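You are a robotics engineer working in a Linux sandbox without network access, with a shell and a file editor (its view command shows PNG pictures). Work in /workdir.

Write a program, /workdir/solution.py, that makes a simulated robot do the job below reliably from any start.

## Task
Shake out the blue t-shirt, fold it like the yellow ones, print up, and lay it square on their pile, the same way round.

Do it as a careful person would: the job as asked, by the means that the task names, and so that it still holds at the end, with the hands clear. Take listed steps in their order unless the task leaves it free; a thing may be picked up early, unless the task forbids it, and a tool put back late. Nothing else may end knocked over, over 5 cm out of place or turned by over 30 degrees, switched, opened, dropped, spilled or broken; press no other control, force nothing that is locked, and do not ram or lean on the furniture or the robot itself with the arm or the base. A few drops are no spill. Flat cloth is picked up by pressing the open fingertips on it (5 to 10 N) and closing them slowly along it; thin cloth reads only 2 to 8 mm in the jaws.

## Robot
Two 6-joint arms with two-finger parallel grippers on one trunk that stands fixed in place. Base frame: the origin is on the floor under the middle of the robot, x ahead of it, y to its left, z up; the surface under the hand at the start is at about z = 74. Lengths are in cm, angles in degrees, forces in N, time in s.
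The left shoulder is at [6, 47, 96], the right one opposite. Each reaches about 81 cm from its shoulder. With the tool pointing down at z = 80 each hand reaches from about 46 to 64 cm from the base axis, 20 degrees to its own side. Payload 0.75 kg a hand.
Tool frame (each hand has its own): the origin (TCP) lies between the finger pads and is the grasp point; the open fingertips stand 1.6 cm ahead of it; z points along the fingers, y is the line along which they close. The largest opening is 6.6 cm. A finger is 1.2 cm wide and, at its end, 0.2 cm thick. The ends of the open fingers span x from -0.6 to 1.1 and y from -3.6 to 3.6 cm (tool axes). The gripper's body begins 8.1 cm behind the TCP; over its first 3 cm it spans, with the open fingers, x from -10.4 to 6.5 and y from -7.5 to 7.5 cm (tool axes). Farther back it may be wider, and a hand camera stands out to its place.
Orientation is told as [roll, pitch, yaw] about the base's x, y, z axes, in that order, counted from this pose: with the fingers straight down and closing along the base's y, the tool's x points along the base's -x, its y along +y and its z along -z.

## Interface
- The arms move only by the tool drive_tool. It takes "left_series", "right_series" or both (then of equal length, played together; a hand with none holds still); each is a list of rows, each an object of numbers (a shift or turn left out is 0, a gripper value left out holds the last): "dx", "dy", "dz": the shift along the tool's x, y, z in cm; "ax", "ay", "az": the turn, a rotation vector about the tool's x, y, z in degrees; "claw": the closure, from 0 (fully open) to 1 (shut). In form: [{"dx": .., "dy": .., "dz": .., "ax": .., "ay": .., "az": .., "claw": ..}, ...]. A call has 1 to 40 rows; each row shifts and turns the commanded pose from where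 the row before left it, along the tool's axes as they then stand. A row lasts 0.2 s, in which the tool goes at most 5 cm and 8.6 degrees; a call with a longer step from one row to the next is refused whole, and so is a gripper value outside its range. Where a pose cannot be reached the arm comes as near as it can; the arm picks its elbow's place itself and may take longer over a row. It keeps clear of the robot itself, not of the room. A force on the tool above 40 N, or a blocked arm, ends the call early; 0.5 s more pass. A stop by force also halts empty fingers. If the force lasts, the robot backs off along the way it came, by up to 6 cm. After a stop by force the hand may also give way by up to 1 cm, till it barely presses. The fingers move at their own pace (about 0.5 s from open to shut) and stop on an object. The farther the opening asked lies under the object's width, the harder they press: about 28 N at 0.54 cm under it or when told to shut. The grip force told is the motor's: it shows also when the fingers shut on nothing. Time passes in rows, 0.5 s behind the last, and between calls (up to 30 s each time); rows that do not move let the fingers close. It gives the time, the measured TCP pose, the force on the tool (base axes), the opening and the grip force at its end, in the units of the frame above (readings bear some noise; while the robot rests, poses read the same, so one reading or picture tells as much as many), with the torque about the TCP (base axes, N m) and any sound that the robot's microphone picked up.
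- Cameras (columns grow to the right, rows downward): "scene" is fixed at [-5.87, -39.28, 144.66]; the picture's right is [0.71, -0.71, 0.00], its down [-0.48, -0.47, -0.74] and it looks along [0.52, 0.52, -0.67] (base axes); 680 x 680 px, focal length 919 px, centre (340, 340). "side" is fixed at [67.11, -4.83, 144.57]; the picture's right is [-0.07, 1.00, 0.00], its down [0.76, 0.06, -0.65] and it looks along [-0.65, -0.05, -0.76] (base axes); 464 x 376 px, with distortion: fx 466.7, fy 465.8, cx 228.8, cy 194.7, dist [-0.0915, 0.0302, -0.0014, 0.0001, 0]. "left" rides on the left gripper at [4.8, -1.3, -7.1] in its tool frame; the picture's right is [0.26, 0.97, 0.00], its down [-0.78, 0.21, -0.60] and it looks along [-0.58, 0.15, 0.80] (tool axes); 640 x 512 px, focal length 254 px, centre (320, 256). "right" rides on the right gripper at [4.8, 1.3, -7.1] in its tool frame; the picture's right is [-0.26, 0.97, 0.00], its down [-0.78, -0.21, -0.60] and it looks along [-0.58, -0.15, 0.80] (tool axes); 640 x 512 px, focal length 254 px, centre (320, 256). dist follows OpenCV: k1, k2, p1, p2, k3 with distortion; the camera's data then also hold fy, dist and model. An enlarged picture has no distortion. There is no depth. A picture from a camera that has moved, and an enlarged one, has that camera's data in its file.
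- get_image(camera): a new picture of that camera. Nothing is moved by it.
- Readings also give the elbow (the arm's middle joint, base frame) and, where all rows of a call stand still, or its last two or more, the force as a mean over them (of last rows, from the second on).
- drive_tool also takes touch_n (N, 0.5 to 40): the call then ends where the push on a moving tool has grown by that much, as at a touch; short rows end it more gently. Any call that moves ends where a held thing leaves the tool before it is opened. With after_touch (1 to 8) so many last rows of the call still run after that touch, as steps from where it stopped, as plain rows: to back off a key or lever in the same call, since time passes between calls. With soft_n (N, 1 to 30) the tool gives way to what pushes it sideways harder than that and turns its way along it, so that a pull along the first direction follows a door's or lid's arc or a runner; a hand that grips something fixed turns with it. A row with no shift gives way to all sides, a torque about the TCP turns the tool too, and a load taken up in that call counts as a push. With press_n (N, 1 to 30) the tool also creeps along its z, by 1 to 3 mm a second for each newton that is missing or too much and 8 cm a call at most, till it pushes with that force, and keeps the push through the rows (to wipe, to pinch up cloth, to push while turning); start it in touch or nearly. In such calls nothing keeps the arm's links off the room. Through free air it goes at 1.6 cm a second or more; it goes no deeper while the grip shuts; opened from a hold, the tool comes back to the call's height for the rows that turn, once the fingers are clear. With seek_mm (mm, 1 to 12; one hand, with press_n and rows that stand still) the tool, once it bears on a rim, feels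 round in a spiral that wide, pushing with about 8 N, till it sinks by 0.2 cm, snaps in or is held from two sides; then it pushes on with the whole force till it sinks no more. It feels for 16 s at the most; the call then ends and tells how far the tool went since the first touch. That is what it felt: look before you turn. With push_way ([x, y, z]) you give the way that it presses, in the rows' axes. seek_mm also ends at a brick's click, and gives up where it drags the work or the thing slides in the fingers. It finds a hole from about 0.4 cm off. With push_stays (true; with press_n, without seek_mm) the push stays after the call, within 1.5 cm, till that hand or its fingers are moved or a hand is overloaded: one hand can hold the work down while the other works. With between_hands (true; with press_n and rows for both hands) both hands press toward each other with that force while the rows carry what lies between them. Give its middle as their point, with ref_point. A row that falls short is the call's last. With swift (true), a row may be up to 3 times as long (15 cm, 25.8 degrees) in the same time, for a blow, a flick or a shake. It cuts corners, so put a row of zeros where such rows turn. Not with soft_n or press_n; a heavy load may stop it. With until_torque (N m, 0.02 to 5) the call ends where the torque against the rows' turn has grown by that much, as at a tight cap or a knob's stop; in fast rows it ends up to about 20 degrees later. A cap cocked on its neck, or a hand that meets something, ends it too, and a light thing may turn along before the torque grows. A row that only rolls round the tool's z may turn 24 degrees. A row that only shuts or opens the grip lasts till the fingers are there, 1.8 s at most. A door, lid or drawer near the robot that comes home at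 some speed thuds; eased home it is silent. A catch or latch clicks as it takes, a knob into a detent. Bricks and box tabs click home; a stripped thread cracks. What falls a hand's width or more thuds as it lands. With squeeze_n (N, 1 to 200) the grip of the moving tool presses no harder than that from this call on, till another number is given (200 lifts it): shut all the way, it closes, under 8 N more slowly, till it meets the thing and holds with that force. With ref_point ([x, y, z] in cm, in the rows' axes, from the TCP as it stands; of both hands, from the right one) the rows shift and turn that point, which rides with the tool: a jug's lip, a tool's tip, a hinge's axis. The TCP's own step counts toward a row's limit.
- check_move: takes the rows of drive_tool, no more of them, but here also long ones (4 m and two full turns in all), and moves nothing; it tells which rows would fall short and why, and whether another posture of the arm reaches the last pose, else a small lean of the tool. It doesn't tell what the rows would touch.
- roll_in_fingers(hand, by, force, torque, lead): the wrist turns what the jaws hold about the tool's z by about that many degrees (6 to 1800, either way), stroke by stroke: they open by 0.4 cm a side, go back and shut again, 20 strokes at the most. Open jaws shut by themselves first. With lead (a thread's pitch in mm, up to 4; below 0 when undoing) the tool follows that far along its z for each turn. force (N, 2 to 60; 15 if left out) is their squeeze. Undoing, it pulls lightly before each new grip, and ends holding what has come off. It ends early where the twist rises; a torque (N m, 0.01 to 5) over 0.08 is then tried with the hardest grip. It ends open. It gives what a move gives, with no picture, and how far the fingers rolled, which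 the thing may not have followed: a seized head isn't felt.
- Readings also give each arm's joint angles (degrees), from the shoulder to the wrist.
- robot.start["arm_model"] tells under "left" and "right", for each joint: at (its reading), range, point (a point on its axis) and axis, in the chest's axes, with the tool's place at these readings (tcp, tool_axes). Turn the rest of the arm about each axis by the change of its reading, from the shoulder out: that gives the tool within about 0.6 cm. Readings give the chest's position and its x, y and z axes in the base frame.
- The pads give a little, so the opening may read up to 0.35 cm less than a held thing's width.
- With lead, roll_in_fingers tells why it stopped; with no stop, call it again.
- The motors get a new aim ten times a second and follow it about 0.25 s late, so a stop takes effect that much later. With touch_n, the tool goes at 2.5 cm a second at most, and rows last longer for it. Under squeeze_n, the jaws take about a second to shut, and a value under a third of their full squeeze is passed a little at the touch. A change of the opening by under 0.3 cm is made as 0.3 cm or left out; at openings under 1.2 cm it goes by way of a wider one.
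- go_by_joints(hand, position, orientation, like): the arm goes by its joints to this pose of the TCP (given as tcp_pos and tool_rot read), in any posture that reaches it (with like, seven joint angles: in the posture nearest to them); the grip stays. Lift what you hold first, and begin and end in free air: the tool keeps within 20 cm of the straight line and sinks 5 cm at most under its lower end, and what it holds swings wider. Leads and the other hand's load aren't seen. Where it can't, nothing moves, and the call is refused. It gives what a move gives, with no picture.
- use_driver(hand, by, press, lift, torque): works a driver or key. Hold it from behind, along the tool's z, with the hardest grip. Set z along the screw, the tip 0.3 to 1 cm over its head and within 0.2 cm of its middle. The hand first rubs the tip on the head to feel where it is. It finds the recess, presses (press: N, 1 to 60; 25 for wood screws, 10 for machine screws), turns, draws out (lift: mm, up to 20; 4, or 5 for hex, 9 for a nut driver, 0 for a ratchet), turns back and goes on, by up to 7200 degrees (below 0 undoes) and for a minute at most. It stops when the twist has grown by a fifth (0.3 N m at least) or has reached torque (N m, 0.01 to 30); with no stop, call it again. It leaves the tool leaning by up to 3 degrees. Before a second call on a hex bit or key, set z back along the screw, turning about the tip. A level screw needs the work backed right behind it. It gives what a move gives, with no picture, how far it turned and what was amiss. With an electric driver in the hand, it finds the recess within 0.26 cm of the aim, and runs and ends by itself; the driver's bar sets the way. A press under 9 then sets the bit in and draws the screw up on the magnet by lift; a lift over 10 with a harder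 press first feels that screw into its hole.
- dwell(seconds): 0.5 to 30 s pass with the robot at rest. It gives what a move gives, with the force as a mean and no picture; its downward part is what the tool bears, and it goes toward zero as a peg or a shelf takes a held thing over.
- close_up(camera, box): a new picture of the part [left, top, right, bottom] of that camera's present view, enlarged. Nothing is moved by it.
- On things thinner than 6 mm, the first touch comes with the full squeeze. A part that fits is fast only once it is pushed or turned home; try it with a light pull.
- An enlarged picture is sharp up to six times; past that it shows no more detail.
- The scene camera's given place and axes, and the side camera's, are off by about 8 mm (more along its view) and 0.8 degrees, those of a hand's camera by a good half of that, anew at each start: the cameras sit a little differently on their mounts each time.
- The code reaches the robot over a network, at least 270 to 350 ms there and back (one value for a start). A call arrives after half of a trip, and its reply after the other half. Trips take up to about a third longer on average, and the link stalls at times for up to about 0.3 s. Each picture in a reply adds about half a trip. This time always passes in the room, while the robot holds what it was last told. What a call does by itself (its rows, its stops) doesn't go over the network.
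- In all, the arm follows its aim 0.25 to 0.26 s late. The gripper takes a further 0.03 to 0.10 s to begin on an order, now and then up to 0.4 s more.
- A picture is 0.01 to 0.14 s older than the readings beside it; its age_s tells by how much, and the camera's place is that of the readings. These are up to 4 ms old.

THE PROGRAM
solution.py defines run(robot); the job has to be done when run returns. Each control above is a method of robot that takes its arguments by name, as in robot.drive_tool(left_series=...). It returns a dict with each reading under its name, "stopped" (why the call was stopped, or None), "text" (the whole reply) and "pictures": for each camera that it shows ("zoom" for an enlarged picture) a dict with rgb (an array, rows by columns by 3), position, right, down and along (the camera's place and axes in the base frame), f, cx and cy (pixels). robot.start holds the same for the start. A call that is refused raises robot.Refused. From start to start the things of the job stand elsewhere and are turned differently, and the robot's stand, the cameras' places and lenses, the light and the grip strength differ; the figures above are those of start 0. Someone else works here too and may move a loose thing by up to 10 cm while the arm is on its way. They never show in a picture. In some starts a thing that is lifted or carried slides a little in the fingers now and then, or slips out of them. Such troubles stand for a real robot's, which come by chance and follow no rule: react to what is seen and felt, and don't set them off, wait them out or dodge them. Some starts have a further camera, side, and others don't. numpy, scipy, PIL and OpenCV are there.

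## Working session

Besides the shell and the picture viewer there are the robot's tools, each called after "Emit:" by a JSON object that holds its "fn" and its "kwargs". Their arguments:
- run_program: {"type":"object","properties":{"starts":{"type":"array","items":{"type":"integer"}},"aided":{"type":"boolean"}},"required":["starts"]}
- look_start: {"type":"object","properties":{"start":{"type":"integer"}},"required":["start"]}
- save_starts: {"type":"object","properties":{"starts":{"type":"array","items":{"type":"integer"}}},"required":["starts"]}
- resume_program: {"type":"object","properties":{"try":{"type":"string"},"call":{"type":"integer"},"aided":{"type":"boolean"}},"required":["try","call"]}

Start 0 reads:
time_s: 0.0
left_tcp_pos: [27.74, 8.37, 105.48]
left_tool_rot: [0.6, 0.4, -0.1]
left_ft_force: [0.4, -0.9, 0.1]
left_moment: [0.01, 0.01, -0.02]
left_grip_width: 6.6
left_finger_force: 0.0
left_joint angles: [60.6, 17.5, 0.0, 67.5, 0.1, 95.7, 60.5]
left_elbow: [13.21, 34.19, 122.8]
right_tcp_pos: [35.11, -22.65, 105.8]
right_tool_rot: [-0.3, 0.6, 0.1]
right_ft_force: [0.6, -0.5, -0.3]
right_moment: [-0.06, 0.03, 0.0]
right_grip_width: 6.6
right_finger_force: 0.0
right_joint angles: [39.8, 4.3, 0.0, 85.1, 0.2, 91.3, 39.7]
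right_elbow: [12.3, -41.72, 125.49]
chest position: [0.0, 0.0, 95.99]
chest axes: [[1.0, 0.0, 0.0], [0.0, 1.0, 0.0], [0.0, 0.0, 1.0]]
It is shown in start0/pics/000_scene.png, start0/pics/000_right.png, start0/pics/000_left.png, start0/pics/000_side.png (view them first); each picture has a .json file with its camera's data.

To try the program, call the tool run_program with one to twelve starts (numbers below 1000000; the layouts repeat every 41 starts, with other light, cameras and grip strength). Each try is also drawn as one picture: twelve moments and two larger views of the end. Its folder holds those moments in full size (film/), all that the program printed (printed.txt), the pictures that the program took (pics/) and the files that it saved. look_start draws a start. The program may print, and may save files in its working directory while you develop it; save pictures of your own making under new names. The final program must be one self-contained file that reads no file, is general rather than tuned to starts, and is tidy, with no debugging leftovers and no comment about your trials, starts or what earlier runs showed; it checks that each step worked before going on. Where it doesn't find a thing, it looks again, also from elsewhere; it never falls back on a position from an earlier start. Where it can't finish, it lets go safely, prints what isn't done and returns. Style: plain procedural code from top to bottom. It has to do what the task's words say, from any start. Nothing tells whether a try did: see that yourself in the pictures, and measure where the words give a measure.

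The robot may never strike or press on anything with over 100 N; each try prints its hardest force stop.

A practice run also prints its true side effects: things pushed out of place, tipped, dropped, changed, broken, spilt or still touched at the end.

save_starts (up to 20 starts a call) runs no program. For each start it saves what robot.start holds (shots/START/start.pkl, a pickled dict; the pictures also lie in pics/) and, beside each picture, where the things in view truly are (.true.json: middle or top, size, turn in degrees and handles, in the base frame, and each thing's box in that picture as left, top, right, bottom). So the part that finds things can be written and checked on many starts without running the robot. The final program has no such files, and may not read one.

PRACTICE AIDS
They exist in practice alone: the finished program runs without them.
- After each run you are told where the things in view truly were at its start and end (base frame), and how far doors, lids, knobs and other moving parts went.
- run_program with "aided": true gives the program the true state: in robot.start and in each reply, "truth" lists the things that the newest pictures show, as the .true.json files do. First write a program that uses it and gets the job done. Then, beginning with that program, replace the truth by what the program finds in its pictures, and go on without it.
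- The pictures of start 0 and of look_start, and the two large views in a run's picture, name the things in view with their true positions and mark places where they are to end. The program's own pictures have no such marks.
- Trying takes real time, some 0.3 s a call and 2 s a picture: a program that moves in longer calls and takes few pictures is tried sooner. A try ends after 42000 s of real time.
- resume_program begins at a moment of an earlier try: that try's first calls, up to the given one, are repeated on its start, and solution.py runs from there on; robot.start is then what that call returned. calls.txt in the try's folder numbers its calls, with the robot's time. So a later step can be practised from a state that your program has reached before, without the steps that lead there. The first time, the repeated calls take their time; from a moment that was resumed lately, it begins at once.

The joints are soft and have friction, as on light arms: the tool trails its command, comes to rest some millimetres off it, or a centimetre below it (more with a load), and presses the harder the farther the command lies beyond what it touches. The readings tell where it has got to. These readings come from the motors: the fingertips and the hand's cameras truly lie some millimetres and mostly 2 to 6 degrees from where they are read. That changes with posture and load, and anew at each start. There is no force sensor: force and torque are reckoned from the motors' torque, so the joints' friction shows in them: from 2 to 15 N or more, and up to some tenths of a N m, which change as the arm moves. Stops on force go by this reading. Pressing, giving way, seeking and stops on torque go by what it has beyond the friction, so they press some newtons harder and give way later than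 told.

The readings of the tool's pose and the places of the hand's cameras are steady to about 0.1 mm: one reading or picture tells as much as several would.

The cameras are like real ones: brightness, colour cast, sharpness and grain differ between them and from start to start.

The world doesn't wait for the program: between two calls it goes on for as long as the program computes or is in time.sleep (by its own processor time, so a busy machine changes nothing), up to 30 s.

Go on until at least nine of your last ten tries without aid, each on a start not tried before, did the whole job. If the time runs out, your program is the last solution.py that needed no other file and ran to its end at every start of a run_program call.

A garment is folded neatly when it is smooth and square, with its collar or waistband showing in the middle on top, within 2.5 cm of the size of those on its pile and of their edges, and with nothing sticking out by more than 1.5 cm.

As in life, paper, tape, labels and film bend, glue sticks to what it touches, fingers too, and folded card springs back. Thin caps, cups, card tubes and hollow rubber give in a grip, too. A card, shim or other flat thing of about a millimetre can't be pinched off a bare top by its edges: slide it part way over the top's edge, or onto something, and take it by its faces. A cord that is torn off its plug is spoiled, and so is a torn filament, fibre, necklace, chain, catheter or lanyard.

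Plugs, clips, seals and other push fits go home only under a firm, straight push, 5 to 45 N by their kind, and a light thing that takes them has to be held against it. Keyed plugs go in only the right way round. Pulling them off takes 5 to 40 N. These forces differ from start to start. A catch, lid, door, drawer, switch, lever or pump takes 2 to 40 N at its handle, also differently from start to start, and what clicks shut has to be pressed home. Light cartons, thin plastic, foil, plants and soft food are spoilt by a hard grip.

```bash
cd /workdir; ls -laR . | head -50; cat start0/pics/*.json; nproc; free -g; python3 -V
```

```text
.:
total 16
drwxr-xr-x  4 agent agent 4096 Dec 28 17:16 .
drwxr-xr-x 22 root  root  4096 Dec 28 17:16 ..
drwxr-xr-x  2 agent agent 4096 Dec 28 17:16 pics
drwxr-xr-x  3 agent agent 4096 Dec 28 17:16 start0

./pics:
total 8
drwxr-xr-x 2 agent agent 4096 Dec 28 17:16 .
drwxr-xr-x 4 agent agent 4096 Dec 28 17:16 ..

./start0:
total 12
drwxr-xr-x 3 agent agent 4096 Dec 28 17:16 .
drwxr-xr-x 4 agent agent 4096 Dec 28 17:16 ..
drwxr-xr-x 2 agent agent 4096 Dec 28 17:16 pics

./start0/pics:
total 1864
drwxr-xr-x 2 agent agent   4096 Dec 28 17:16 .
drwxr-xr-x 3 agent agent   4096 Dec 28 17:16 ..
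-rw-r--r-- 1 agent agent    193 Jan  1  1970 000_left.json
-rw-r--r-- 1 agent agent 491635 Jan  1  1970 000_left.png
-rw-r--r-- 1 agent agent    199 Jan  1  1970 000_right.json
-rw-r--r-- 1 agent agent 417926 Jan  1  1970 000_right.png
-rw-r--r-- 1 agent agent    197 Jan  1  1970 000_scene.json
-rw-r--r-- 1 agent agent 710897 Jan  1  1970 000_scene.png
-rw-r--r-- 1 agent agent    274 Jan  1  1970 000_side.json
-rw-r--r-- 1 agent agent 252739 Jan  1  1970 000_side.png
{"position": [23.09, 7.0, 112.62], "right": [-0.2551, 0.9668, 0.0101], "down": [0.7793, 0.1994, 0.594], "along": [0.5724, 0.1594, -0.8044], "f": 254.1, "cx": 320.0, "cy": 256.0, "age_s": 0.039}{"position": [30.47, -21.41, 112.92], "right": [0.2538, 0.9672, -0.0088], "down": [0.7818, -0.1998, 0.5907], "along": [0.5695, -0.1568, -0.8069], "f": 254.1, "cx": 320.0, "cy": 256.0, "age_s": 0.037}{"position": [-5.87, -39.28, 144.66], "right": [0.7058, -0.7084, 0.0], "down": [-0.4764, -0.4747, -0.7401], "along": [0.5243, 0.5224, -0.6725], "f": 918.7, "cx": 340.0, "cy": 340.0, "age_s": 0.034}{"position": [67.11, -4.83, 144.57], "right": [-0.0743, 0.9972, 0.0], "down": [0.7581, 0.0565, -0.6496], "along": [-0.6478, -0.0482, -0.7602], "f": 466.7, "cx": 228.8, "cy": 194.7, "fy": 465.8, "dist": [-0.0915, 0.0302, -0.0014, 0.0001, 0], "model": "radial", "age_s": 0.04}2
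               total        used        free      shared  buff/cache   available
Mem:               3           0           3           0           0           3
Swap:              0           0           0
Python 3.13.15
```

View /workdir/start0/pics/000_scene.png

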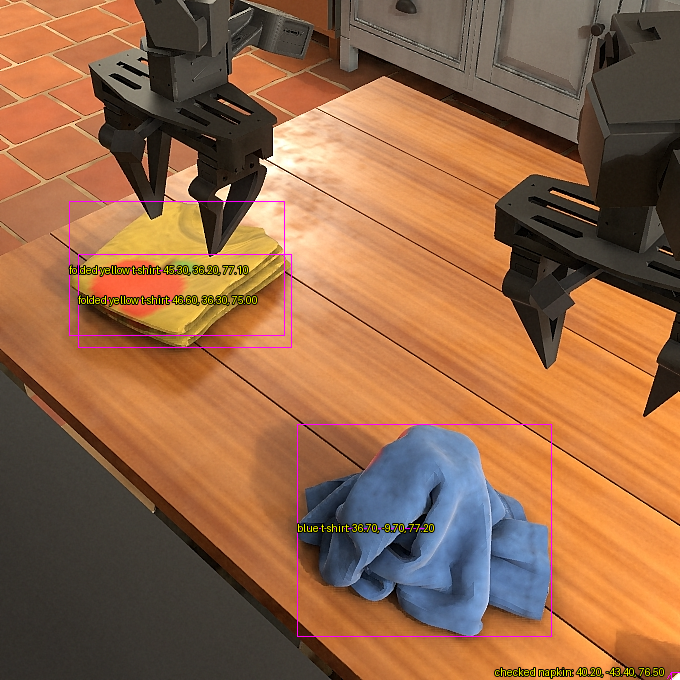

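View /workdir/start0/pics/000_side.png

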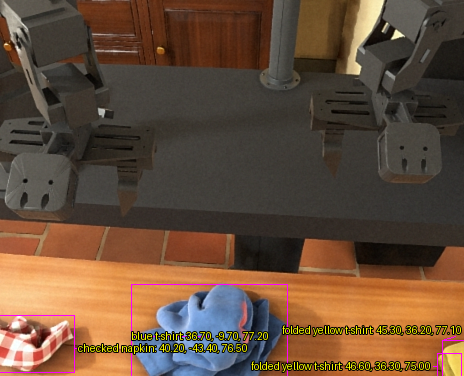

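View /workdir/start0/pics/000_left.png

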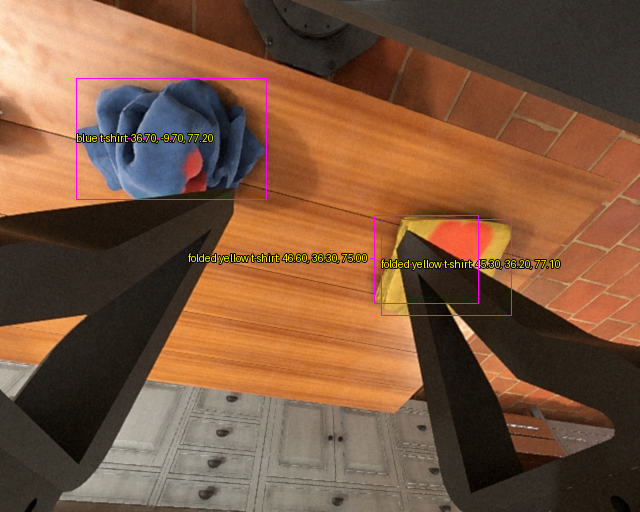

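View /workdir/start0/pics/000_right.png

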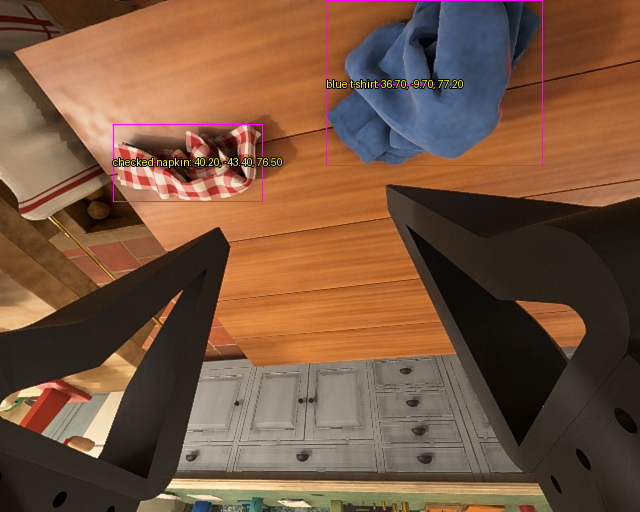

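Emit:
{"fn": "save_starts", "kwargs": {"starts": [0,1,2,3,4,5,6,7,8,9,10,11,12,13,14,15,16,17,18,19]}}

```text
shots/0: start.pkl, pics/000_scene.true.json, pics/000_right.true.json, pics/000_left.true.json, pics/000_side.true.json
shots/1: start.pkl, pics/000_scene.true.json, pics/000_right.true.json, pics/000_left.true.json, pics/000_side.true.json
shots/2: start.pkl, pics/000_scene.true.json, pics/000_right.true.json, pics/000_left.true.json, pics/000_side.true.json
shots/3: start.pkl, pics/000_scene.true.json, pics/000_right.true.json, pics/000_left.true.json, pics/000_side.true.json
shots/4: start.pkl, pics/000_scene.true.json, pics/000_right.true.json, pics/000_left.true.json, pics/000_side.true.json
shots/5: start.pkl, pics/000_scene.true.json, pics/000_right.true.json, pics/000_left.true.json, pics/000_side.true.json
shots/6: start.pkl, pics/000_scene.true.json, pics/000_right.true.json, pics/000_left.true.json, pics/000_side.true.json
shots/7: start.pkl, pics/000_scene.true.json, pics/000_right.true.json, pics/000_left.true.json, pics/000_side.true.json
shots/8: start.pkl, pics/000_scene.true.json, pics/000_right.true.json, pics/000_left.true.json, pics/000_side.true.json
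shots/9: start.pkl, pics/000_scene.true.json, pics/000_right.true.json, pics/000_left.true.json, pics/000_side.true.json
shots/10: start.pkl, pics/000_scene.true.json, pics/000_right.true.json, pics/000_left.true.json, pics/000_side.true.json
shots/11: start.pkl, pics/000_scene.true.json, pics/000_right.true.json, pics/000_left.true.json, pics/000_side.true.json
shots/12: start.pkl, pics/000_scene.true.json, pics/000_right.true.json, pics/000_left.true.json, pics/000_side.true.json
shots/13: start.pkl, pics/000_scene.true.json, pics/000_right.true.json, pics/000_left.true.json, pics/000_side.true.json
shots/14: start.pkl, pics/000_scene.true.json, pics/000_right.true.json, pics/000_left.true.json, pics/000_side.true.json
shots/15: start.pkl, pics/000_scene.true.json, pics/000_right.true.json, pics/000_left.true.json, pics/000_side.true.json
shots/16: start.pkl, pics/000_scene.true.json, pics/000_right.true.json, pics/000_left.true.json, pics/000_side.true.json
shots/17: start.pkl, pics/000_scene.true.json, pics/000_right.true.json, pics/000_left.true.json, pics/000_side.true.json
shots/18: start.pkl, pics/000_scene.true.json, pics/000_right.true.json, pics/000_left.true.json, pics/000_side.true.json
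shots/19: start.pkl, pics/000_scene.true.json, pics/000_right.true.json, pics/000_left.true.json, pics/000_side.true.json
```

```bash
cd /workdir; ls shots shots/0 shots/0/pics; cat shots/0/pics/*true.json; pip list 2>/dev/null; which gcc g++ cc clang
```

```text
shots:
0
1
10
11
12
13
14
15
16
17
18
19
2
3
4
5
6
7
8
9

shots/0:
pics
start.pkl

shots/0/pics:
000_left.json
000_left.png
000_left.true.json
000_right.json
000_right.png
000_right.true.json
000_scene.json
000_scene.png
000_scene.true.json
000_side.json
000_side.png
000_side.true.json
{"time_s": 0.0, "things": [{"name": "blue t-shirt", "centre": [36.7, -9.7, 77.2], "corners": [[33.3, 2.0, 74.3], [28.9, -1.6, 74.4], [37.3, -22.4, 74.8], [44.6, -17.1, 74.2]], "top_z": 85.1, "own_corners": [[29.1, -7.5, 74.1], [36.2, -9.2, 74.1], [38.1, -20.7, 74.1], [34.0, -0.6, 74.1]], "lies_open": 0.21, "neck": [43.9, -14.6, 74.5], "box": [76, 78, 266, 199]}, {"name": "checked napkin", "centre": [40.2, -43.4, 76.5], "corners": [[36.1, -32.9, 76.1], [34.6, -52.5, 76.0], [40.0, -54.7, 77.2], [43.7, -34.9, 77.1]], "top_z": 81.3, "own_corners": [[38.0, -43.2, 75.2], [38.1, -31.9, 74.4], [40.0, -54.7, 77.2], [36.7, -49.5, 74.0]], "lies_open": 0.19}, {"name": "folded yellow t-shirt", "centre": [45.3, 36.2, 77.1], "size": [18.9, 22.9, 2.1], "yaw": -76.0, "tilt": 0, "foot_top_z": [76.1, 78.2], "box": [381, 219, 511, 315]}, {"name": "folded yellow t-shirt", "centre": [46.6, 36.3, 75.0], "size": [18.9, 22.9, 2.1], "yaw": -79.0, "tilt": 0, "foot_top_z": [73.8, 76.2], "box": [374, 215, 478, 303]}]}{"time_s": 0.0, "things": [{"name": "blue t-shirt", "centre": [36.7, -9.7, 77.2], "corners": [[33.3, 2.0, 74.3], [28.9, -1.6, 74.4], [37.3, -22.4, 74.8], [44.6, -17.1, 74.2]], "top_z": 85.1, "own_corners": [[29.1, -7.5, 74.1], [36.2, -9.2, 74.1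], [38.1, -20.7, 74.1], [34.0, -0.6, 74.1]], "lies_open": 0.21, "neck": [43.9, -14.6, 74.5], "box": [326, 0, 542, 165]}, {"name": "checked napkin", "centre": [40.2, -43.4, 76.5], "corners": [[36.1, -32.9, 76.1], [34.6, -52.5, 76.0], [40.0, -54.7, 77.2], [43.7, -34.9, 77.1]], "top_z": 81.3, "own_corners": [[38.0, -43.2, 75.2], [38.1, -31.9, 74.4], [40.0, -54.7, 77.2], [36.7, -49.5, 74.0]], "lies_open": 0.19, "box": [113, 124, 262, 201]}, {"name": "folded yellow t-shirt", "centre": [45.3, 36.2, 77.1], "size": [18.9, 22.9, 2.1], "yaw": -76.0, "tilt": 0, "foot_top_z": [76.1, 78.2]}, {"name": "folded yellow t-shirt", "centre": [46.6, 36.3, 75.0], "size": [18.9, 22.9, 2.1], "yaw": -79.0, "tilt": 0, "foot_top_z": [73.8, 76.2]}]}{"time_s": 0.0, "things": [{"name": "blue t-shirt", "centre": [36.7, -9.7, 77.2], "corners": [[33.3, 2.0, 74.3], [28.9, -1.6, 74.4], [37.3, -22.4, 74.8], [44.6, -17.1, 74.2]], "top_z": 85.1, "own_corners": [[29.1, -7.5, 74.1], [36.2, -9.2, 74.1], [38.1, -20.7, 74.1], [34.0, -0.6, 74.1]], "lies_open": 0.21, "neck": [43.9, -14.6, 74.5], "box": [297, 424, 551, 636]}, {"name": "checked napkin", "centre": [40.2, -43.4, 76.5], "corners": [[36.1, -32.9, 76.1], [34.6, -52.5, 76.0], [40.0, -54.7, 77.2], [43.7, -34.9, 77.1]], "top_z": 81.3, "own_corners": [[38.0, -43.2, 75.2], [38.1, -31.9, 74.4], [40.0, -54.7, 77.2], [36.7, -49.5, 74.0]], "lies_open": 0.19, "box": [671, 672, 680, 680]}, {"name": "folded yellow t-shirt", "centre": [45.3, 36.2, 77.1], "size": [18.9, 22.9, 2.1], "yaw": -76.0, "tilt": 0, "foot_top_z": [76.1, 78.2], "box": [69, 201, 284, 335]}, {"name": "folded yellow t-shirt", "centre": [46.6, 36.3, 75.0], "size": [18.9, 22.9, 2.1], "yaw": -79.0, "tilt": 0, "foot_top_z": [73.8, 76.2], "box": [78, 254, 291, 347]}]}{"time_s": 0.0, "things": [{"name": "blue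 t-shirt", "centre": [36.7, -9.7, 77.2], "corners": [[33.3, 2.0, 74.3], [28.9, -1.6, 74.4], [37.3, -22.4, 74.8], [44.6, -17.1, 74.2]], "top_z": 85.1, "own_corners": [[29.1, -7.5, 74.1], [36.2, -9.2, 74.1], [38.1, -20.7, 74.1], [34.0, -0.6, 74.1]], "lies_open": 0.21, "neck": [43.9, -14.6, 74.5], "box": [131, 284, 287, 393]}, {"name": "checked napkin", "centre": [40.2, -43.4, 76.5], "corners": [[36.1, -32.9, 76.1], [34.6, -52.5, 76.0], [40.0, -54.7, 77.2], [43.7, -34.9, 77.1]], "top_z": 81.3, "own_corners": [[38.0, -43.2, 75.2], [38.1, -31.9, 74.4], [40.0, -54.7, 77.2], [36.7, -49.5, 74.0]], "lies_open": 0.19, "box": [-11, 315, 74, 372]}, {"name": "folded yellow t-shirt", "centre": [45.3, 36.2, 77.1], "size": [18.9, 22.9, 2.1], "yaw": -76.0, "tilt": 0, "foot_top_z": [76.1, 78.2], "box": [442, 340, 468, 389]}, {"name": "folded yellow t-shirt", "centre": [46.6, 36.3, 75.0], "size": [18.9, 22.9, 2.1], "yaw": -79.0, "tilt": 0, "foot_top_z": [73.8, 76.2], "box": [437, 353, 461, 390]}]}which: no gcc in (/usr/local/sbin:/usr/local/bin:/usr/sbin:/usr/bin:/sbin:/bin)
which: no g++ in (/usr/local/sbin:/usr/local/bin:/usr/sbin:/usr/bin:/sbin:/bin)
which: no cc in (/usr/local/sbin:/usr/local/bin:/usr/sbin:/usr/bin:/sbin:/bin)
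which: no clang in (/usr/local/sbin:/usr/local/bin:/usr/sbin:/usr/bin:/sbin:/bin)
```

Emit:
{"fn": "save_starts", "kwargs": {"starts": [20,21,22,23,24,25,26,27,28,29,30,31,32,33,34,35,36,37,38,39]}}

```text
shots/20: start.pkl, pics/000_scene.true.json, pics/000_right.true.json, pics/000_left.true.json, pics/000_side.true.json
shots/21: start.pkl, pics/000_scene.true.json, pics/000_right.true.json, pics/000_left.true.json, pics/000_side.true.json
shots/22: start.pkl, pics/000_scene.true.json, pics/000_right.true.json, pics/000_left.true.json, pics/000_side.true.json
shots/23: start.pkl, pics/000_scene.true.json, pics/000_right.true.json, pics/000_left.true.json, pics/000_side.true.json
shots/24: start.pkl, pics/000_scene.true.json, pics/000_right.true.json, pics/000_left.true.json, pics/000_side.true.json
shots/25: start.pkl, pics/000_scene.true.json, pics/000_right.true.json, pics/000_left.true.json, pics/000_side.true.json
shots/26: start.pkl, pics/000_scene.true.json, pics/000_right.true.json, pics/000_left.true.json, pics/000_side.true.json
shots/27: start.pkl, pics/000_scene.true.json, pics/000_right.true.json, pics/000_left.true.json, pics/000_side.true.json
shots/28: start.pkl, pics/000_scene.true.json, pics/000_right.true.json, pics/000_left.true.json, pics/000_side.true.json
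shots/29: start.pkl, pics/000_scene.true.json, pics/000_right.true.json, pics/000_left.true.json, pics/000_side.true.json
shots/30: start.pkl, pics/000_scene.true.json, pics/000_right.true.json, pics/000_left.true.json, pics/000_side.true.json
shots/31: start.pkl, pics/000_scene.true.json, pics/000_right.true.json, pics/000_left.true.json, pics/000_side.true.json
shots/32: start.pkl, pics/000_scene.true.json, pics/000_right.true.json, pics/000_left.true.json, pics/000_side.true.json
shots/33: start.pkl, pics/000_scene.true.json, pics/000_right.true.json, pics/000_left.true.json, pics/000_side.true.json
shots/34: start.pkl, pics/000_scene.true.json, pics/000_right.true.json, pics/000_left.true.json, pics/000_side.true.json
shots/35: start.pkl, pics/000_scene.true.json, pics/000_right.true.json, pics/000_left.true.json, pics/000_side.true.json
shots/36: start.pkl, pics/000_scene.true.json, pics/000_right.true.json, pics/000_left.true.json, pics/000_side.true.json
shots/37: start.pkl, pics/000_scene.true.json, pics/000_right.true.json, pics/000_left.true.json, pics/000_side.true.json
shots/38: start.pkl, pics/000_scene.true.json, pics/000_right.true.json, pics/000_left.true.json, pics/000_side.true.json
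shots/39: start.pkl, pics/000_scene.true.json, pics/000_right.true.json, pics/000_left.true.json, pics/000_side.true.json
```

```bash
cd /workdir; mkdir -p dev v; cat > dev/ov.py <<'E'
import pickle, json, glob, numpy as np, cv2
for s in range(40):
    st=pickle.load(open(f'shots/{s}/start.pkl','rb'))
    th={}
    for f in glob.glob(f'shots/{s}/pics/*true.json'):
        for t in json.load(open(f))['things']:
            th[(t['name'],tuple(t['centre']))]=t
    sc=st['pictures']['scene']
    print(s,'scene',sc['position'],sc['along'].round(2),sc['f'],sc['rgb'].shape[:2],'side' in st['pictures'] and (st['pictures']['side']['position'],st['pictures']['side']['along'].round(2)), 'sh',st['arm_model']['left']['point'][1],st['arm_model']['right']['point'][1],st['chest position'])
    for t in th.values():
        print('    ',t['name'],t['centre'],t.get('size'),t.get('yaw'),t.get('foot_top_z'),t.get('lies_open'),t.get('top_z'))
for k in range(2):
    ims=[]
    for s in range(k*20,k*20+20):
        im=cv2.imread(f'shots/{s}/pics/000_scene.png'); im=cv2.resize(im,(380,380),interpolation=cv2.INTER_AREA)
        cv2.putText(im,str(s),(5,25),0,0.8,(255,255,255),2); ims.append(im)
    cv2.imwrite(f'v/ov{k}.jpg',np.vstack([np.hstack(ims[i*5:i*5+5]) for i in range(4)]))
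E
python3 dev/ov.py
```

```text
0 scene [ -5.87 -39.28 144.66] [ 0.52  0.52 -0.67] 918.7 (680, 680) (array([ 67.11,  -4.83, 144.57]), array([-0.65, -0.05, -0.76])) sh [6.0, 47.0, 0.0] [6.0, -47.0, 0.0] [0.0, 0.0, 95.99]
     blue t-shirt [36.7, -9.7, 77.2] None None None 0.21 85.1
     checked napkin [40.2, -43.4, 76.5] None None None 0.19 81.3
     folded yellow t-shirt [45.3, 36.2, 77.1] [18.9, 22.9, 2.1] -76.0 [76.1, 78.2] None None
     folded yellow t-shirt [46.6, 36.3, 75.0] [18.9, 22.9, 2.1] -79.0 [73.8, 76.2] None None
1 scene [ 65.89 -29.68 152.24] [-0.58  0.09 -0.81] 840.8 (680, 680) (array([ 36.58,  28.68, 142.61]), array([-0.21, -0.71, -0.67])) sh [6.0, 47.0, 0.0] [6.0, -47.0, 0.0] [-0.01, -0.01, 96.0]
     blue t-shirt [41.2, -16.0, 77.2] None None None 0.2 85.1
     checked napkin [40.2, -53.4, 76.5] None None None 0.19 81.3
     folded yellow t-shirt [46.2, 25.4, 77.1] [18.9, 22.9, 2.1] -99.0 [76.1, 78.2] None None
     folded yellow t-shirt [47.0, 23.9, 75.0] [18.9, 22.9, 2.1] -102.0 [73.8, 76.2] None None
2 scene [-14.75 -60.59 128.52] [ 0.46  0.77 -0.44] 934.1 (680, 680) (array([109.57,  -1.34, 145.79]), array([-0.85, -0.14, -0.52])) sh [6.0, 47.0, 0.0] [6.0, -47.0, 0.0] [0.0, -0.01, 95.99]
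     blue t-shirt [32.6, -12.5, 77.2] None None None 0.2 85.1
     folded yellow t-shirt [40.9, 21.7, 77.1] [18.9, 22.9, 2.1] -80.0 [76.1, 78.2] None None
     folded yellow t-shirt [42.2, 21.8, 75.0] [18.9, 22.9, 2.1] -83.0 [73.8, 76.2] None None
     checked napkin [35.2, -48.4, 76.5] None None None 0.19 81.3
3 scene [ 74.35  -9.14 145.6 ] [-0.65 -0.19 -0.74] 737.3 (680, 680) (array([ 64.24, -74.71, 178.06]), array([-0.34,  0.54, -0.77])) sh [6.0, 47.0, 0.0] [6.0, -47.0, 0.0] [-0.01, 0.0, 96.0]
     blue t-shirt [38.5, -18.1, 77.2] None None None 0.2 85.1
     checked napkin [40.2, -53.4, 76.5] None None None 0.19 81.3
     folded yellow t-shirt [45.2, 22.2, 77.1] [18.9, 22.9, 2.1] -69.0 [76.1, 78.2] None None
     folded yellow t-shirt [46.5, 22.0, 75.0] [18.9, 22.9, 2.1] -72.0 [73.8, 76.2] None None
4 scene [109.48  17.85 151.01] [-0.79 -0.29 -0.54] 934.1 (680, 680) (array([ 67.99, -32.08, 145.23]), array([-0.58,  0.45, -0.68])) sh [6.0, 47.0, 0.0] [6.0, -47.0, 0.0] [0.0, 0.01, 96.02]
     blue t-shirt [32.5, -3.9, 77.2] None None None 0.21 85.1
     checked napkin [35.2, -43.4, 76.5] None None None 0.19 81.3
     folded yellow t-shirt [41.5, 29.5, 77.1] [18.9, 22.9, 2.1] -115.0 [76.1, 78.2] None None
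     folded yellow t-shirt [42.0, 28.9, 75.0] [18.9, 22.9, 2.1] -117.0 [73.8, 76.2] None None
5 scene [ 79.35  -3.42 132.8 ] [-0.78 -0.13 -0.61] 920.9 (680, 680) (array([-22.98, -39.06, 132.94]), array([ 0.76,  0.44, -0.47])) sh [6.0, 47.0, 0.0] [6.0, -47.0, 0.0] [-0.0, -0.03, 96.01]
     blue t-shirt [38.7, -5.4, 77.2] None None None 0.21 85.1
     checked napkin [40.2, -48.4, 76.5] None None None 0.19 81.3
     folded yellow t-shirt [46.1, 32.7, 77.1] [18.9, 22.9, 2.1] -99.0 [76.1, 78.2] None None
     folded yellow t-shirt [46.9, 31.2, 75.0] [18.9, 22.9, 2.1] -102.0 [73.8, 76.2] None None
6 scene [101.15 -59.89 148.71] [-0.74  0.41 -0.53] 934.1 (680, 680) (array([ 68.17,  16.7 , 130.12]), array([-0.63, -0.51, -0.59])) sh [6.0, 47.0, 0.0] [6.0, -47.0, 0.0] [-0.0, 0.0, 96.0]
     blue t-shirt [37.4, -13.9, 77.2] None None None 0.2 85.1
     checked napkin [40.2, -53.4, 76.5] None None None 0.19 81.3
     folded yellow t-shirt [45.4, 25.1, 77.1] [18.9, 22.9, 2.1] -89.0 [76.1, 78.2] None None
     folded yellow t-shirt [46.5, 24.3, 75.0] [18.9, 22.9, 2.1] -91.0 [73.8, 76.2] None None
7 scene [ 83.14  -1.65 126.71] [-0.85 -0.09 -0.52] 934.1 (680, 680) (array([ -9.63, -46.49, 138.29]), array([ 0.57,  0.61, -0.55])) sh [6.0, 47.0, 0.0] [6.0, -47.0, 0.0] [0.0, 0.01, 96.0]
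     blue t-shirt [37.5, 1.5, 77.2] None None None 0.21 85.1
     folded yellow t-shirt [46.2, 35.4, 77.1] [18.9, 22.9, 2.1] -99.0 [76.1, 78.2] None None
     folded yellow t-shirt [47.1, 33.9, 75.0] [18.9, 22.9, 2.1] -101.0 [73.8, 76.2] None None
     checked napkin [40.2, -43.4, 76.5] None None None 0.19 81.3
8 scene [ 87.08 -37.86 131.06] [-0.84  0.25 -0.48] 847.4 (680, 680) (array([-16.9 , -68.96, 131.12]), array([ 0.61,  0.68, -0.42])) sh [6.0, 47.0, 0.0] [6.0, -47.0, 0.0] [-0.01, -0.0, 96.0]
     blue t-shirt [32.9, -12.1, 77.2] None None None 0.2 85.1
     checked napkin [35.2, -48.4, 76.5] None None None 0.19 81.3
     folded yellow t-shirt [41.1, 32.0, 77.1] [18.9, 22.9, 2.1] -88.0 [76.1, 78.2] None None
     folded yellow t-shirt [42.2, 31.4, 75.0] [18.9, 22.9, 2.1] -90.0 [73.8, 76.2] None None
9 scene [ 71.84 -10.23 145.7 ] [-0.66 -0.02 -0.75] 848.6 (680, 680) (array([  6.78,  32.56, 145.77]), array([ 0.33, -0.65, -0.68])) sh [6.0, 47.0, 0.0] [6.0, -47.0, 0.0] [0.0, 0.01, 95.98]
     blue t-shirt [39.9, -6.7, 77.2] None None None 0.2 85.1
     checked napkin [40.2, -43.4, 76.5] None None None 0.19 81.3
     folded yellow t-shirt [46.0, 33.5, 77.1] [18.9, 22.9, 2.1] -104.0 [76.1, 78.2] None None
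     folded yellow t-shirt [46.7, 32.3, 75.0] [18.9, 22.9, 2.1] -107.0 [73.8, 76.2] None None
10 scene [-19.2  -39.77 142.23] [ 0.65  0.44 -0.62] 860.1 (680, 680) (array([105.02,   6.92, 151.5 ]), array([-0.8 , -0.21, -0.57])) sh [6.0, 47.0, 0.0] [6.0, -47.0, 0.0] [0.0, -0.01, 95.99]
     blue t-shirt [32.0, -12.2, 77.2] None None None 0.2 85.1
     folded yellow t-shirt [40.7, 26.5, 77.1] [18.9, 22.9, 2.1] -100.0 [76.1, 78.2] None None
     folded yellow t-shirt [41.6, 25.1, 75.0] [18.9, 22.9, 2.1] -102.0 [73.8, 76.2] None None
     checked napkin [35.2, -48.4, 76.5] None None None 0.19 81.3
11 scene [-16.28 -40.92 132.98] [ 0.64  0.58 -0.51] 934.1 (680, 680) (array([ 81.73,  -2.45, 132.89]), array([-0.81,  0.02, -0.59])) sh [6.0, 47.0, 0.0] [6.0, -47.0, 0.0] [-0.0, 0.02, 96.02]
     blue t-shirt [39.2, -10.8, 77.2] None None None 0.21 85.1
     folded yellow t-shirt [45.4, 30.3, 77.1] [18.9, 22.9, 2.1] -84.0 [76.1, 78.2] None None
     folded yellow t-shirt [46.7, 30.0, 75.0] [18.9, 22.9, 2.1] -87.0 [73.8, 76.2] None None
     checked napkin [40.2, -43.4, 76.5] None None None 0.19 81.3
12 scene [ 58.53 -50.35 142.64] [-0.48  0.56 -0.68] 934.1 (680, 680) (array([  6.55,  35.28, 142.67]), array([ 0.33, -0.69, -0.64])) sh [6.0, 47.0, 0.0] [6.0, -47.0, 0.0] [0.0, -0.01, 96.0]
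     blue t-shirt [36.9, -14.1, 77.2] None None None 0.2 85.1
     folded yellow t-shirt [46.0, 22.5, 77.1] [18.9, 22.9, 2.1] -100.0 [76.1, 78.2] None None
     folded yellow t-shirt [46.8, 21.1, 75.0] [18.9, 22.9, 2.1] -102.0 [73.8, 76.2] None None
     checked napkin [40.2, -48.4, 76.5] None None None 0.19 81.3
13 scene [-12.86 -33.35 142.29] [ 0.65  0.43 -0.62] 934.1 (680, 680) (array([ 69.7 , -11.75, 142.18]), array([-0.68,  0.09, -0.73])) sh [6.0, 47.0, 0.0] [6.0, -47.0, 0.0] [-0.0, -0.01, 95.99]
     blue t-shirt [37.8, -5.6, 77.2] None None None 0.2 85.1
     checked napkin [40.2, -43.4, 76.5] None None None 0.19 81.3
     folded yellow t-shirt [45.6, 32.0, 77.1] [18.9, 22.9, 2.1] -86.0 [76.1, 78.2] None None
     folded yellow t-shirt [46.9, 31.5, 75.0] [18.9, 22.9, 2.1] -89.0 [73.8, 76.2] None None
14 scene [ 6.8490e+01 -3.0000e-02  1.4745e+02] [-0.62 -0.08 -0.78] 827.5 (680, 680) (array([  4.28,  35.11, 147.52]), array([ 0.39, -0.59, -0.71])) sh [6.0, 47.0, 0.0] [6.0, -47.0, 0.0] [-0.0, -0.01, 96.0]
     blue t-shirt [39.0, -0.8, 77.2] None None None 0.21 85.1
     folded yellow t-shirt [45.9, 33.5, 77.1] [18.9, 22.9, 2.1] -66.0 [76.1, 78.2] None None
     folded yellow t-shirt [47.2, 33.2, 75.0] [18.9, 22.9, 2.1] -69.0 [73.8, 76.2] None None
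     checked napkin [40.2, -43.4, 76.5] None None None 0.19 81.3
15 scene [-27.99 -38.36 126.83] [ 0.83  0.38 -0.41] 934.1 (680, 680) (array([ 66.13, -55.98, 126.72]), array([-0.6 ,  0.62, -0.51])) sh [6.0, 47.0, 0.0] [6.0, -47.0, 0.0] [-0.0, -0.0, 96.0]
     blue t-shirt [38.1, -15.1, 77.2] None None None 0.21 85.1
     folded yellow t-shirt [45.5, 21.5, 77.1] [18.9, 22.9, 2.1] -96.0 [76.1, 78.2] None None
     folded yellow t-shirt [46.4, 20.0, 75.0] [18.9, 22.9, 2.1] -98.0 [73.8, 76.2] None None
     checked napkin [40.2, -53.4, 76.5] None None None 0.19 81.3
16 scene [ 72.51 -10.66 152.56] [-0.62 -0.16 -0.77] 724.7 (680, 680) (array([-24.8 , -47.81, 146.61]), array([ 0.58,  0.55, -0.6 ])) sh [6.0, 47.0, 0.0] [6.0, -47.0, 0.0] [0.01, 0.01, 96.0]
     blue t-shirt [35.2, -14.4, 77.2] None None None 0.21 85.1
     folded yellow t-shirt [40.9, 22.2, 77.1] [18.9, 22.9, 2.1] -74.0 [76.1, 78.2] None None
     folded yellow t-shirt [42.2, 22.3, 75.0] [18.9, 22.9, 2.1] -76.0 [73.8, 76.2] None None
     checked napkin [35.2, -48.4, 76.5] None None None 0.19 81.3
17 scene [-14.26  38.46 126.64] [ 0.63 -0.65 -0.42] 934.1 (680, 680) (array([-20.75, -44.4 , 126.67]), array([ 0.7 ,  0.59, -0.39])) sh [6.0, 47.0, 0.0] [6.0, -47.0, 0.0] [-0.01, -0.02, 96.0]
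     blue t-shirt [37.8, -1.2, 77.2] None None None 0.21 85.1
     folded yellow t-shirt [45.7, 29.7, 77.1] [18.9, 22.9, 2.1] -75.0 [76.1, 78.2] None None
     folded yellow t-shirt [47.0, 29.9, 75.0] [18.9, 22.9, 2.1] -78.0 [73.8, 76.2] None None
     checked napkin [40.2, -43.4, 76.5] None None None 0.19 81.3
18 scene [100.91  -2.68 161.36] [-0.74 -0.04 -0.67] 934.1 (680, 680) (array([ -9.69, -43.18, 138.5 ]), array([ 0.56,  0.59, -0.58])) sh [6.0, 47.0, 0.0] [6.0, -47.0, 0.0] [0.02, -0.01, 96.01]
     blue t-shirt [38.3, -9.4, 77.2] None None None 0.21 85.1
     checked napkin [40.2, -43.4, 76.5] None None None 0.19 81.3
19 scene [ 82.2  -58.22 158.99] [-0.53  0.55 -0.65] 934.1 (680, 680) (array([  5.33,  29.93, 146.7 ]), array([ 0.35, -0.57, -0.74])) sh [6.0, 47.0, 0.0] [6.0, -47.0, 0.0] [0.01, 0.01, 96.01]
     blue t-shirt [36.6, -10.3, 77.2] None None None 0.2 85.1
     checked napkin [40.2, -43.4, 76.5] None None None 0.19 81.3
     folded yellow t-shirt [45.9, 31.1, 77.1] [18.9, 22.9, 2.1] -78.0 [76.1, 78.2] None None
     folded yellow t-shirt [47.3, 31.2, 75.0] [18.9, 22.9, 2.1] -81.0 [73.8, 76.2] None None
20 scene [ 67.84   4.21 148.79] [-0.55 -0.26 -0.8 ] 934.1 (680, 680) (array([100.76, -49.8 , 154.14]), array([-0.7 ,  0.43, -0.57])) sh [6.0, 47.0, 0.0] [6.0, -47.0, 0.0] [-0.02, 0.01, 96.0]
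     blue t-shirt [40.1, -2.7, 77.2] None None None 0.2 85.1
     checked napkin [40.2, -43.4, 76.5] None None None 0.19 81.3
     folded yellow t-shirt [46.0, 35.1, 77.1] [18.9, 22.9, 2.1] -70.0 [76.1, 78.2] None None
     folded yellow t-shirt [47.3, 35.0, 75.0] [18.9, 22.9, 2.1] -72.0 [73.8, 76.2] None None
21 scene [ 74.51  -2.98 140.98] [-0.73 -0.13 -0.67] 869.0 (680, 680) (array([ -3.83,  36.54, 141.03]), array([ 0.39, -0.67, -0.63])) sh [6.0, 47.0, 0.0] [6.0, -47.0, 0.0] [0.01, -0.01, 95.99]
     blue t-shirt [32.5, 0.4, 77.2] None None None 0.2 85.1
     checked napkin [35.2, -43.4, 76.5] None None None 0.19 81.3
     folded yellow t-shirt [40.8, 30.6, 77.1] [18.9, 22.9, 2.1] -79.0 [76.1, 78.2] None None
     folded yellow t-shirt [42.2, 30.7, 75.0] [18.9, 22.9, 2.1] -82.0 [73.8, 76.2] None None
22 scene [ 59.12  25.87 145.96] [-0.48 -0.44 -0.76] 934.1 (680, 680) (array([ -8.03, -30.55, 146.02]), array([ 0.56,  0.44, -0.7 ])) sh [6.0, 47.0, 0.0] [6.0, -47.0, 0.0] [0.01, 0.01, 96.0]
     blue t-shirt [41.0, -4.7, 77.2] None None None 0.21 85.1
     folded yellow t-shirt [45.4, 32.9, 77.1] [18.9, 22.9, 2.1] -92.0 [76.1, 78.2] None None
     folded yellow t-shirt [46.4, 31.8, 75.0] [18.9, 22.9, 2.1] -95.0 [73.8, 76.2] None None
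     checked napkin [40.2, -43.4, 76.5] None None None 0.19 81.3
23 scene [ 78.35 -15.39 133.98] [-0.76  0.2  -0.62] 898.4 (680, 680) (array([ -4.24,  44.83, 134.1 ]), array([ 0.41, -0.76, -0.5 ])) sh [6.0, 47.0, 0.0] [6.0, -47.0, 0.0] [-0.02, -0.01, 96.0]
     blue t-shirt [38.9, -9.9, 77.2] None None None 0.21 85.1
     folded yellow t-shirt [45.4, 38.0, 77.1] [18.9, 22.9, 2.1] -89.0 [76.1, 78.2] None None
     folded yellow t-shirt [46.5, 37.2, 75.0] [18.9, 22.9, 2.1] -91.0 [73.8, 76.2] None None
     checked napkin [40.2, -43.4, 76.5] None None None 0.19 81.3
24 scene [ 74.96 -41.22 131.56] [-0.76  0.38 -0.53] 926.4 (680, 680) (array([  5.93,  23.83, 150.69]), array([ 0.28, -0.57, -0.77])) sh [6.0, 47.0, 0.0] [6.0, -47.0, 0.0] [0.0, 0.01, 96.0]
     blue t-shirt [31.4, -12.4, 77.2] None None None 0.2 85.1
     checked napkin [35.2, -48.4, 76.5] None None None 0.19 81.3
     folded yellow t-shirt [41.1, 32.7, 77.1] [18.9, 22.9, 2.1] -93.0 [76.1, 78.2] None None
     folded yellow t-shirt [42.1, 31.6, 75.0] [18.9, 22.9, 2.1] -95.0 [73.8, 76.2] None None
25 scene [ 76.16 -58.33 130.31] [-0.66  0.58 -0.48] 934.1 (680, 680) (array([ 72.83,   6.14, 142.67]), array([-0.58, -0.38, -0.72])) sh [6.0, 47.0, 0.0] [6.0, -47.0, 0.0] [0.0, 0.0, 96.02]
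     blue t-shirt [40.0, -10.1, 77.2] None None None 0.21 85.1
     folded yellow t-shirt [45.8, 18.7, 77.1] [18.9, 22.9, 2.1] -84.0 [76.1, 78.2] None None
     folded yellow t-shirt [47.2, 18.4, 75.0] [18.9, 22.9, 2.1] -86.0 [73.8, 76.2] None None
     checked napkin [40.2, -53.4, 76.5] None None None 0.19 81.3
26 scene [ 85.83 -25.76 176.2 ] [-0.62  0.05 -0.79] 934.1 (680, 680) (array([-11.29, -48.01, 148.89]), array([ 0.54,  0.49, -0.69])) sh [6.0, 47.0, 0.0] [6.0, -47.0, 0.0] [-0.02, -0.01, 96.0]
     blue t-shirt [35.5, -16.1, 77.2] None None None 0.2 85.1
     folded yellow t-shirt [40.9, 17.0, 77.1] [18.9, 22.9, 2.1] -87.0 [76.1, 78.2] None None
     folded yellow t-shirt [42.1, 16.3, 75.0] [18.9, 22.9, 2.1] -90.0 [73.8, 76.2] None None
     checked napkin [35.2, -53.4, 76.5] None None None 0.19 81.3
27 scene [-28.88 -38.65 131.09] [ 0.78  0.43 -0.45] 934.1 (680, 680) (array([104.42, -34.03, 149.74]), array([-0.79,  0.25, -0.56])) sh [6.0, 47.0, 0.0] [6.0, -47.0, 0.0] [-0.0, -0.0, 96.0]
     blue t-shirt [35.8, -11.8, 77.2] None None None 0.21 85.1
     folded yellow t-shirt [40.4, 28.8, 77.1] [18.9, 22.9, 2.1] -88.0 [76.1, 78.2] None None
     folded yellow t-shirt [41.5, 28.1, 75.0] [18.9, 22.9, 2.1] -91.0 [73.8, 76.2] None None
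     checked napkin [35.2, -48.4, 76.5] None None None 0.19 81.3
28 scene [ 60.58  -6.74 150.31] [-0.6   0.01 -0.8 ] 934.1 (680, 680) (array([  7.26,  31.81, 150.45]), array([ 0.25, -0.61, -0.75])) sh [6.0, 47.0, 0.0] [6.0, -47.0, 0.0] [0.0, -0.01, 96.01]
     blue t-shirt [31.8, -11.5, 77.2] None None None 0.2 85.1
     folded yellow t-shirt [41.0, 33.1, 77.1] [18.9, 22.9, 2.1] -104.0 [76.1, 78.2] None None
     folded yellow t-shirt [41.7, 32.0, 75.0] [18.9, 22.9, 2.1] -107.0 [73.8, 76.2] None None
     checked napkin [35.2, -43.4, 76.5] None None None 0.19 81.3
29 scene [-10.03 -34.22 143.82] [ 0.6   0.46 -0.66] 934.1 (680, 680) (array([ 66.88,  -7.6 , 145.38]), array([-0.64,  0.05, -0.77])) sh [6.0, 47.0, 0.0] [6.0, -47.0, 0.0] [-0.01, -0.02, 95.99]
     blue t-shirt [37.4, -8.7, 77.2] None None None 0.21 85.1
     checked napkin [40.2, -43.4, 76.5] None None None 0.19 81.3
     folded yellow t-shirt [45.7, 37.4, 77.1] [18.9, 22.9, 2.1] -81.0 [76.1, 78.2] None None
     folded yellow t-shirt [47.1, 37.3, 75.0] [18.9, 22.9, 2.1] -84.0 [73.8, 76.2] None None
30 scene [ 65.38 -52.46 145.56] [-0.53  0.56 -0.63] 934.1 (680, 680) (array([-16.4 , -68.61, 132.93]), array([ 0.58,  0.69, -0.43])) sh [6.0, 47.0, 0.0] [6.0, -47.0, 0.0] [0.01, -0.01, 96.0]
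     blue t-shirt [32.5, -7.2, 77.2] None None None 0.21 85.1
     checked napkin [35.2, -48.4, 76.5] None None None 0.19 81.3
     folded yellow t-shirt [40.9, 31.6, 77.1] [18.9, 22.9, 2.1] -96.0 [76.1, 78.2] None None
     folded yellow t-shirt [41.8, 30.1, 75.0] [18.9, 22.9, 2.1] -99.0 [73.8, 76.2] None None
31 scene [ 77.28 -27.74 130.65] [-0.74  0.35 -0.57] 894.8 (680, 680) (array([ -8.23, -37.09, 144.07]), array([ 0.53,  0.53, -0.66])) sh [6.0, 47.0, 0.0] [6.0, -47.0, 0.0] [-0.01, 0.01, 96.01]
     blue t-shirt [39.4, -10.7, 77.2] None None None 0.21 85.1
     folded yellow t-shirt [45.7, 30.6, 77.1] [18.9, 22.9, 2.1] -75.0 [76.1, 78.2] None None
     folded yellow t-shirt [47.1, 30.7, 75.0] [18.9, 22.9, 2.1] -78.0 [73.8, 76.2] None None
     checked napkin [40.2, -43.4, 76.5] None None None 0.19 81.3
32 scene [ 67.31 -18.67 145.3 ] [-0.68  0.03 -0.73] 802.3 (680, 680) (array([  4.25,  28.02, 145.33]), array([ 0.3 , -0.65, -0.7 ])) sh [6.0, 47.0, 0.0] [6.0, -47.0, 0.0] [0.01, 0.0, 96.02]
     blue t-shirt [33.1, -8.9, 77.2] None None None 0.2 85.1
     checked napkin [35.2, -48.4, 76.5] None None None 0.19 81.3
     folded yellow t-shirt [40.2, 30.8, 77.1] [18.9, 22.9, 2.1] -80.0 [76.1, 78.2] None None
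     folded yellow t-shirt [41.6, 30.9, 75.0] [18.9, 22.9, 2.1] -82.0 [73.8, 76.2] None None
33 scene [  5.32  33.01 148.94] [ 0.34 -0.59 -0.73] 934.1 (680, 680) (array([ 83.14,   4.42, 129.13]), array([-0.83, -0.11, -0.55])) sh [6.0, 47.0, 0.0] [6.0, -47.0, 0.0] [-0.0, 0.0, 95.99]
     blue t-shirt [40.3, -8.0, 77.2] None None None 0.21 85.1
     folded yellow t-shirt [46.6, 35.3, 77.1] [18.9, 22.9, 2.1] -116.0 [76.1, 78.2] None None
     folded yellow t-shirt [47.0, 34.6, 75.0] [18.9, 22.9, 2.1] -118.0 [73.8, 76.2] None None
     checked napkin [40.2, -43.4, 76.5] None None None 0.19 81.3
34 scene [-10.91 -44.29 139.12] [ 0.6   0.57 -0.56] 922.2 (680, 680) (array([ 73.95,  11.79, 139.03]), array([-0.65, -0.33, -0.69])) sh [6.0, 47.0, 0.0] [6.0, -47.0, 0.0] [-0.02, -0.0, 96.02]
     blue t-shirt [41.7, -1.9, 77.2] None None None 0.2 85.1
     folded yellow t-shirt [45.4, 36.3, 77.1] [18.9, 22.9, 2.1] -64.0 [76.1, 78.2] None None
     folded yellow t-shirt [46.7, 35.8, 75.0] [18.9, 22.9, 2.1] -67.0 [73.8, 76.2] None None
     checked napkin [40.2, -43.4, 76.5] None None None 0.19 81.3
35 scene [-28.65 -78.5  162.71] [ 0.53  0.61 -0.58] 934.1 (680, 680) (array([ -3.63,  38.16, 134.35]), array([ 0.44, -0.73, -0.52])) sh [6.0, 47.0, 0.0] [6.0, -47.0, 0.0] [0.0, 0.01, 96.0]
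     blue t-shirt [35.6, -8.8, 77.2] None None None 0.2 85.1
     checked napkin [35.2, -48.4, 76.5] None None None 0.19 81.3
     folded yellow t-shirt [40.4, 27.0, 77.1] [18.9, 22.9, 2.1] -94.0 [76.1, 78.2] None None
     folded yellow t-shirt [41.3, 25.7, 75.0] [18.9, 22.9, 2.1] -97.0 [73.8, 76.2] None None
36 scene [ 70.21  -1.59 142.03] [-0.68 -0.07 -0.73] 934.1 (680, 680) (array([-14.48, -49.48, 177.46]), array([ 0.43,  0.46, -0.77])) sh [6.0, 47.0, 0.0] [6.0, -47.0, 0.0] [0.0, 0.0, 96.0]
     blue t-shirt [37.4, -8.3, 77.2] None None None 0.2 85.1
     folded yellow t-shirt [45.8, 24.7, 77.1] [18.9, 22.9, 2.1] -55.0 [76.1, 78.2] None None
     folded yellow t-shirt [46.9, 24.3, 75.0] [18.9, 22.9, 2.1] -58.0 [73.8, 76.2] None None
     checked napkin [40.2, -43.4, 76.5] None None None 0.19 81.3
37 scene [  7.44  31.87 147.48] [ 0.22 -0.63 -0.75] 934.1 (680, 680) (array([ 57.76, -29.34, 147.47]), array([-0.52,  0.4 , -0.75])) sh [6.0, 47.0, 0.0] [6.0, -47.0, 0.0] [0.01, -0.0, 95.98]
     blue t-shirt [33.5, 0.3, 77.2] None None None 0.21 85.1
     checked napkin [35.2, -43.4, 76.5] None None None 0.19 81.3
     folded yellow t-shirt [41.0, 34.1, 77.1] [18.9, 22.9, 2.1] -93.0 [76.1, 78.2] None None
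     folded yellow t-shirt [42.0, 33.0, 75.0] [18.9, 22.9, 2.1] -96.0 [73.8, 76.2] None None
38 scene [109.11   8.94 149.11] [-0.82 -0.15 -0.56] 934.1 (680, 680) (array([ -1.95, -41.18, 144.34]), array([ 0.48,  0.58, -0.66])) sh [6.0, 47.0, 0.0] [6.0, -47.0, 0.0] [-0.01, -0.01, 96.0]
     blue t-shirt [38.4, -1.1, 77.2] None None None 0.21 85.1
     checked napkin [40.2, -43.4, 76.5] None None None 0.19 81.3
     folded yellow t-shirt [45.4, 28.5, 77.1] [18.9, 22.9, 2.1] -87.0 [76.1, 78.2] None None
     folded yellow t-shirt [46.5, 27.9, 75.0] [18.9, 22.9, 2.1] -90.0 [73.8, 76.2] None None
39 scene [104.14 -28.65 169.9 ] [-0.72  0.06 -0.69] 934.1 (680, 680) (array([  9.61,  29.  , 145.77]), array([ 0.28, -0.71, -0.65])) sh [6.0, 47.0, 0.0] [6.0, -47.0, 0.0] [0.0, -0.01, 96.03]
     blue t-shirt [36.7, -10.2, 77.2] None None None 0.21 85.1
     checked napkin [40.2, -53.4, 76.5] None None None 0.19 81.3
     folded yellow t-shirt [45.3, 25.7, 77.1] [18.9, 22.9, 2.1] -76.0 [76.1, 78.2] None None
     folded yellow t-shirt [46.7, 25.8, 75.0] [18.9, 22.9, 2.1] -79.0 [73.8, 76.2] None None
```

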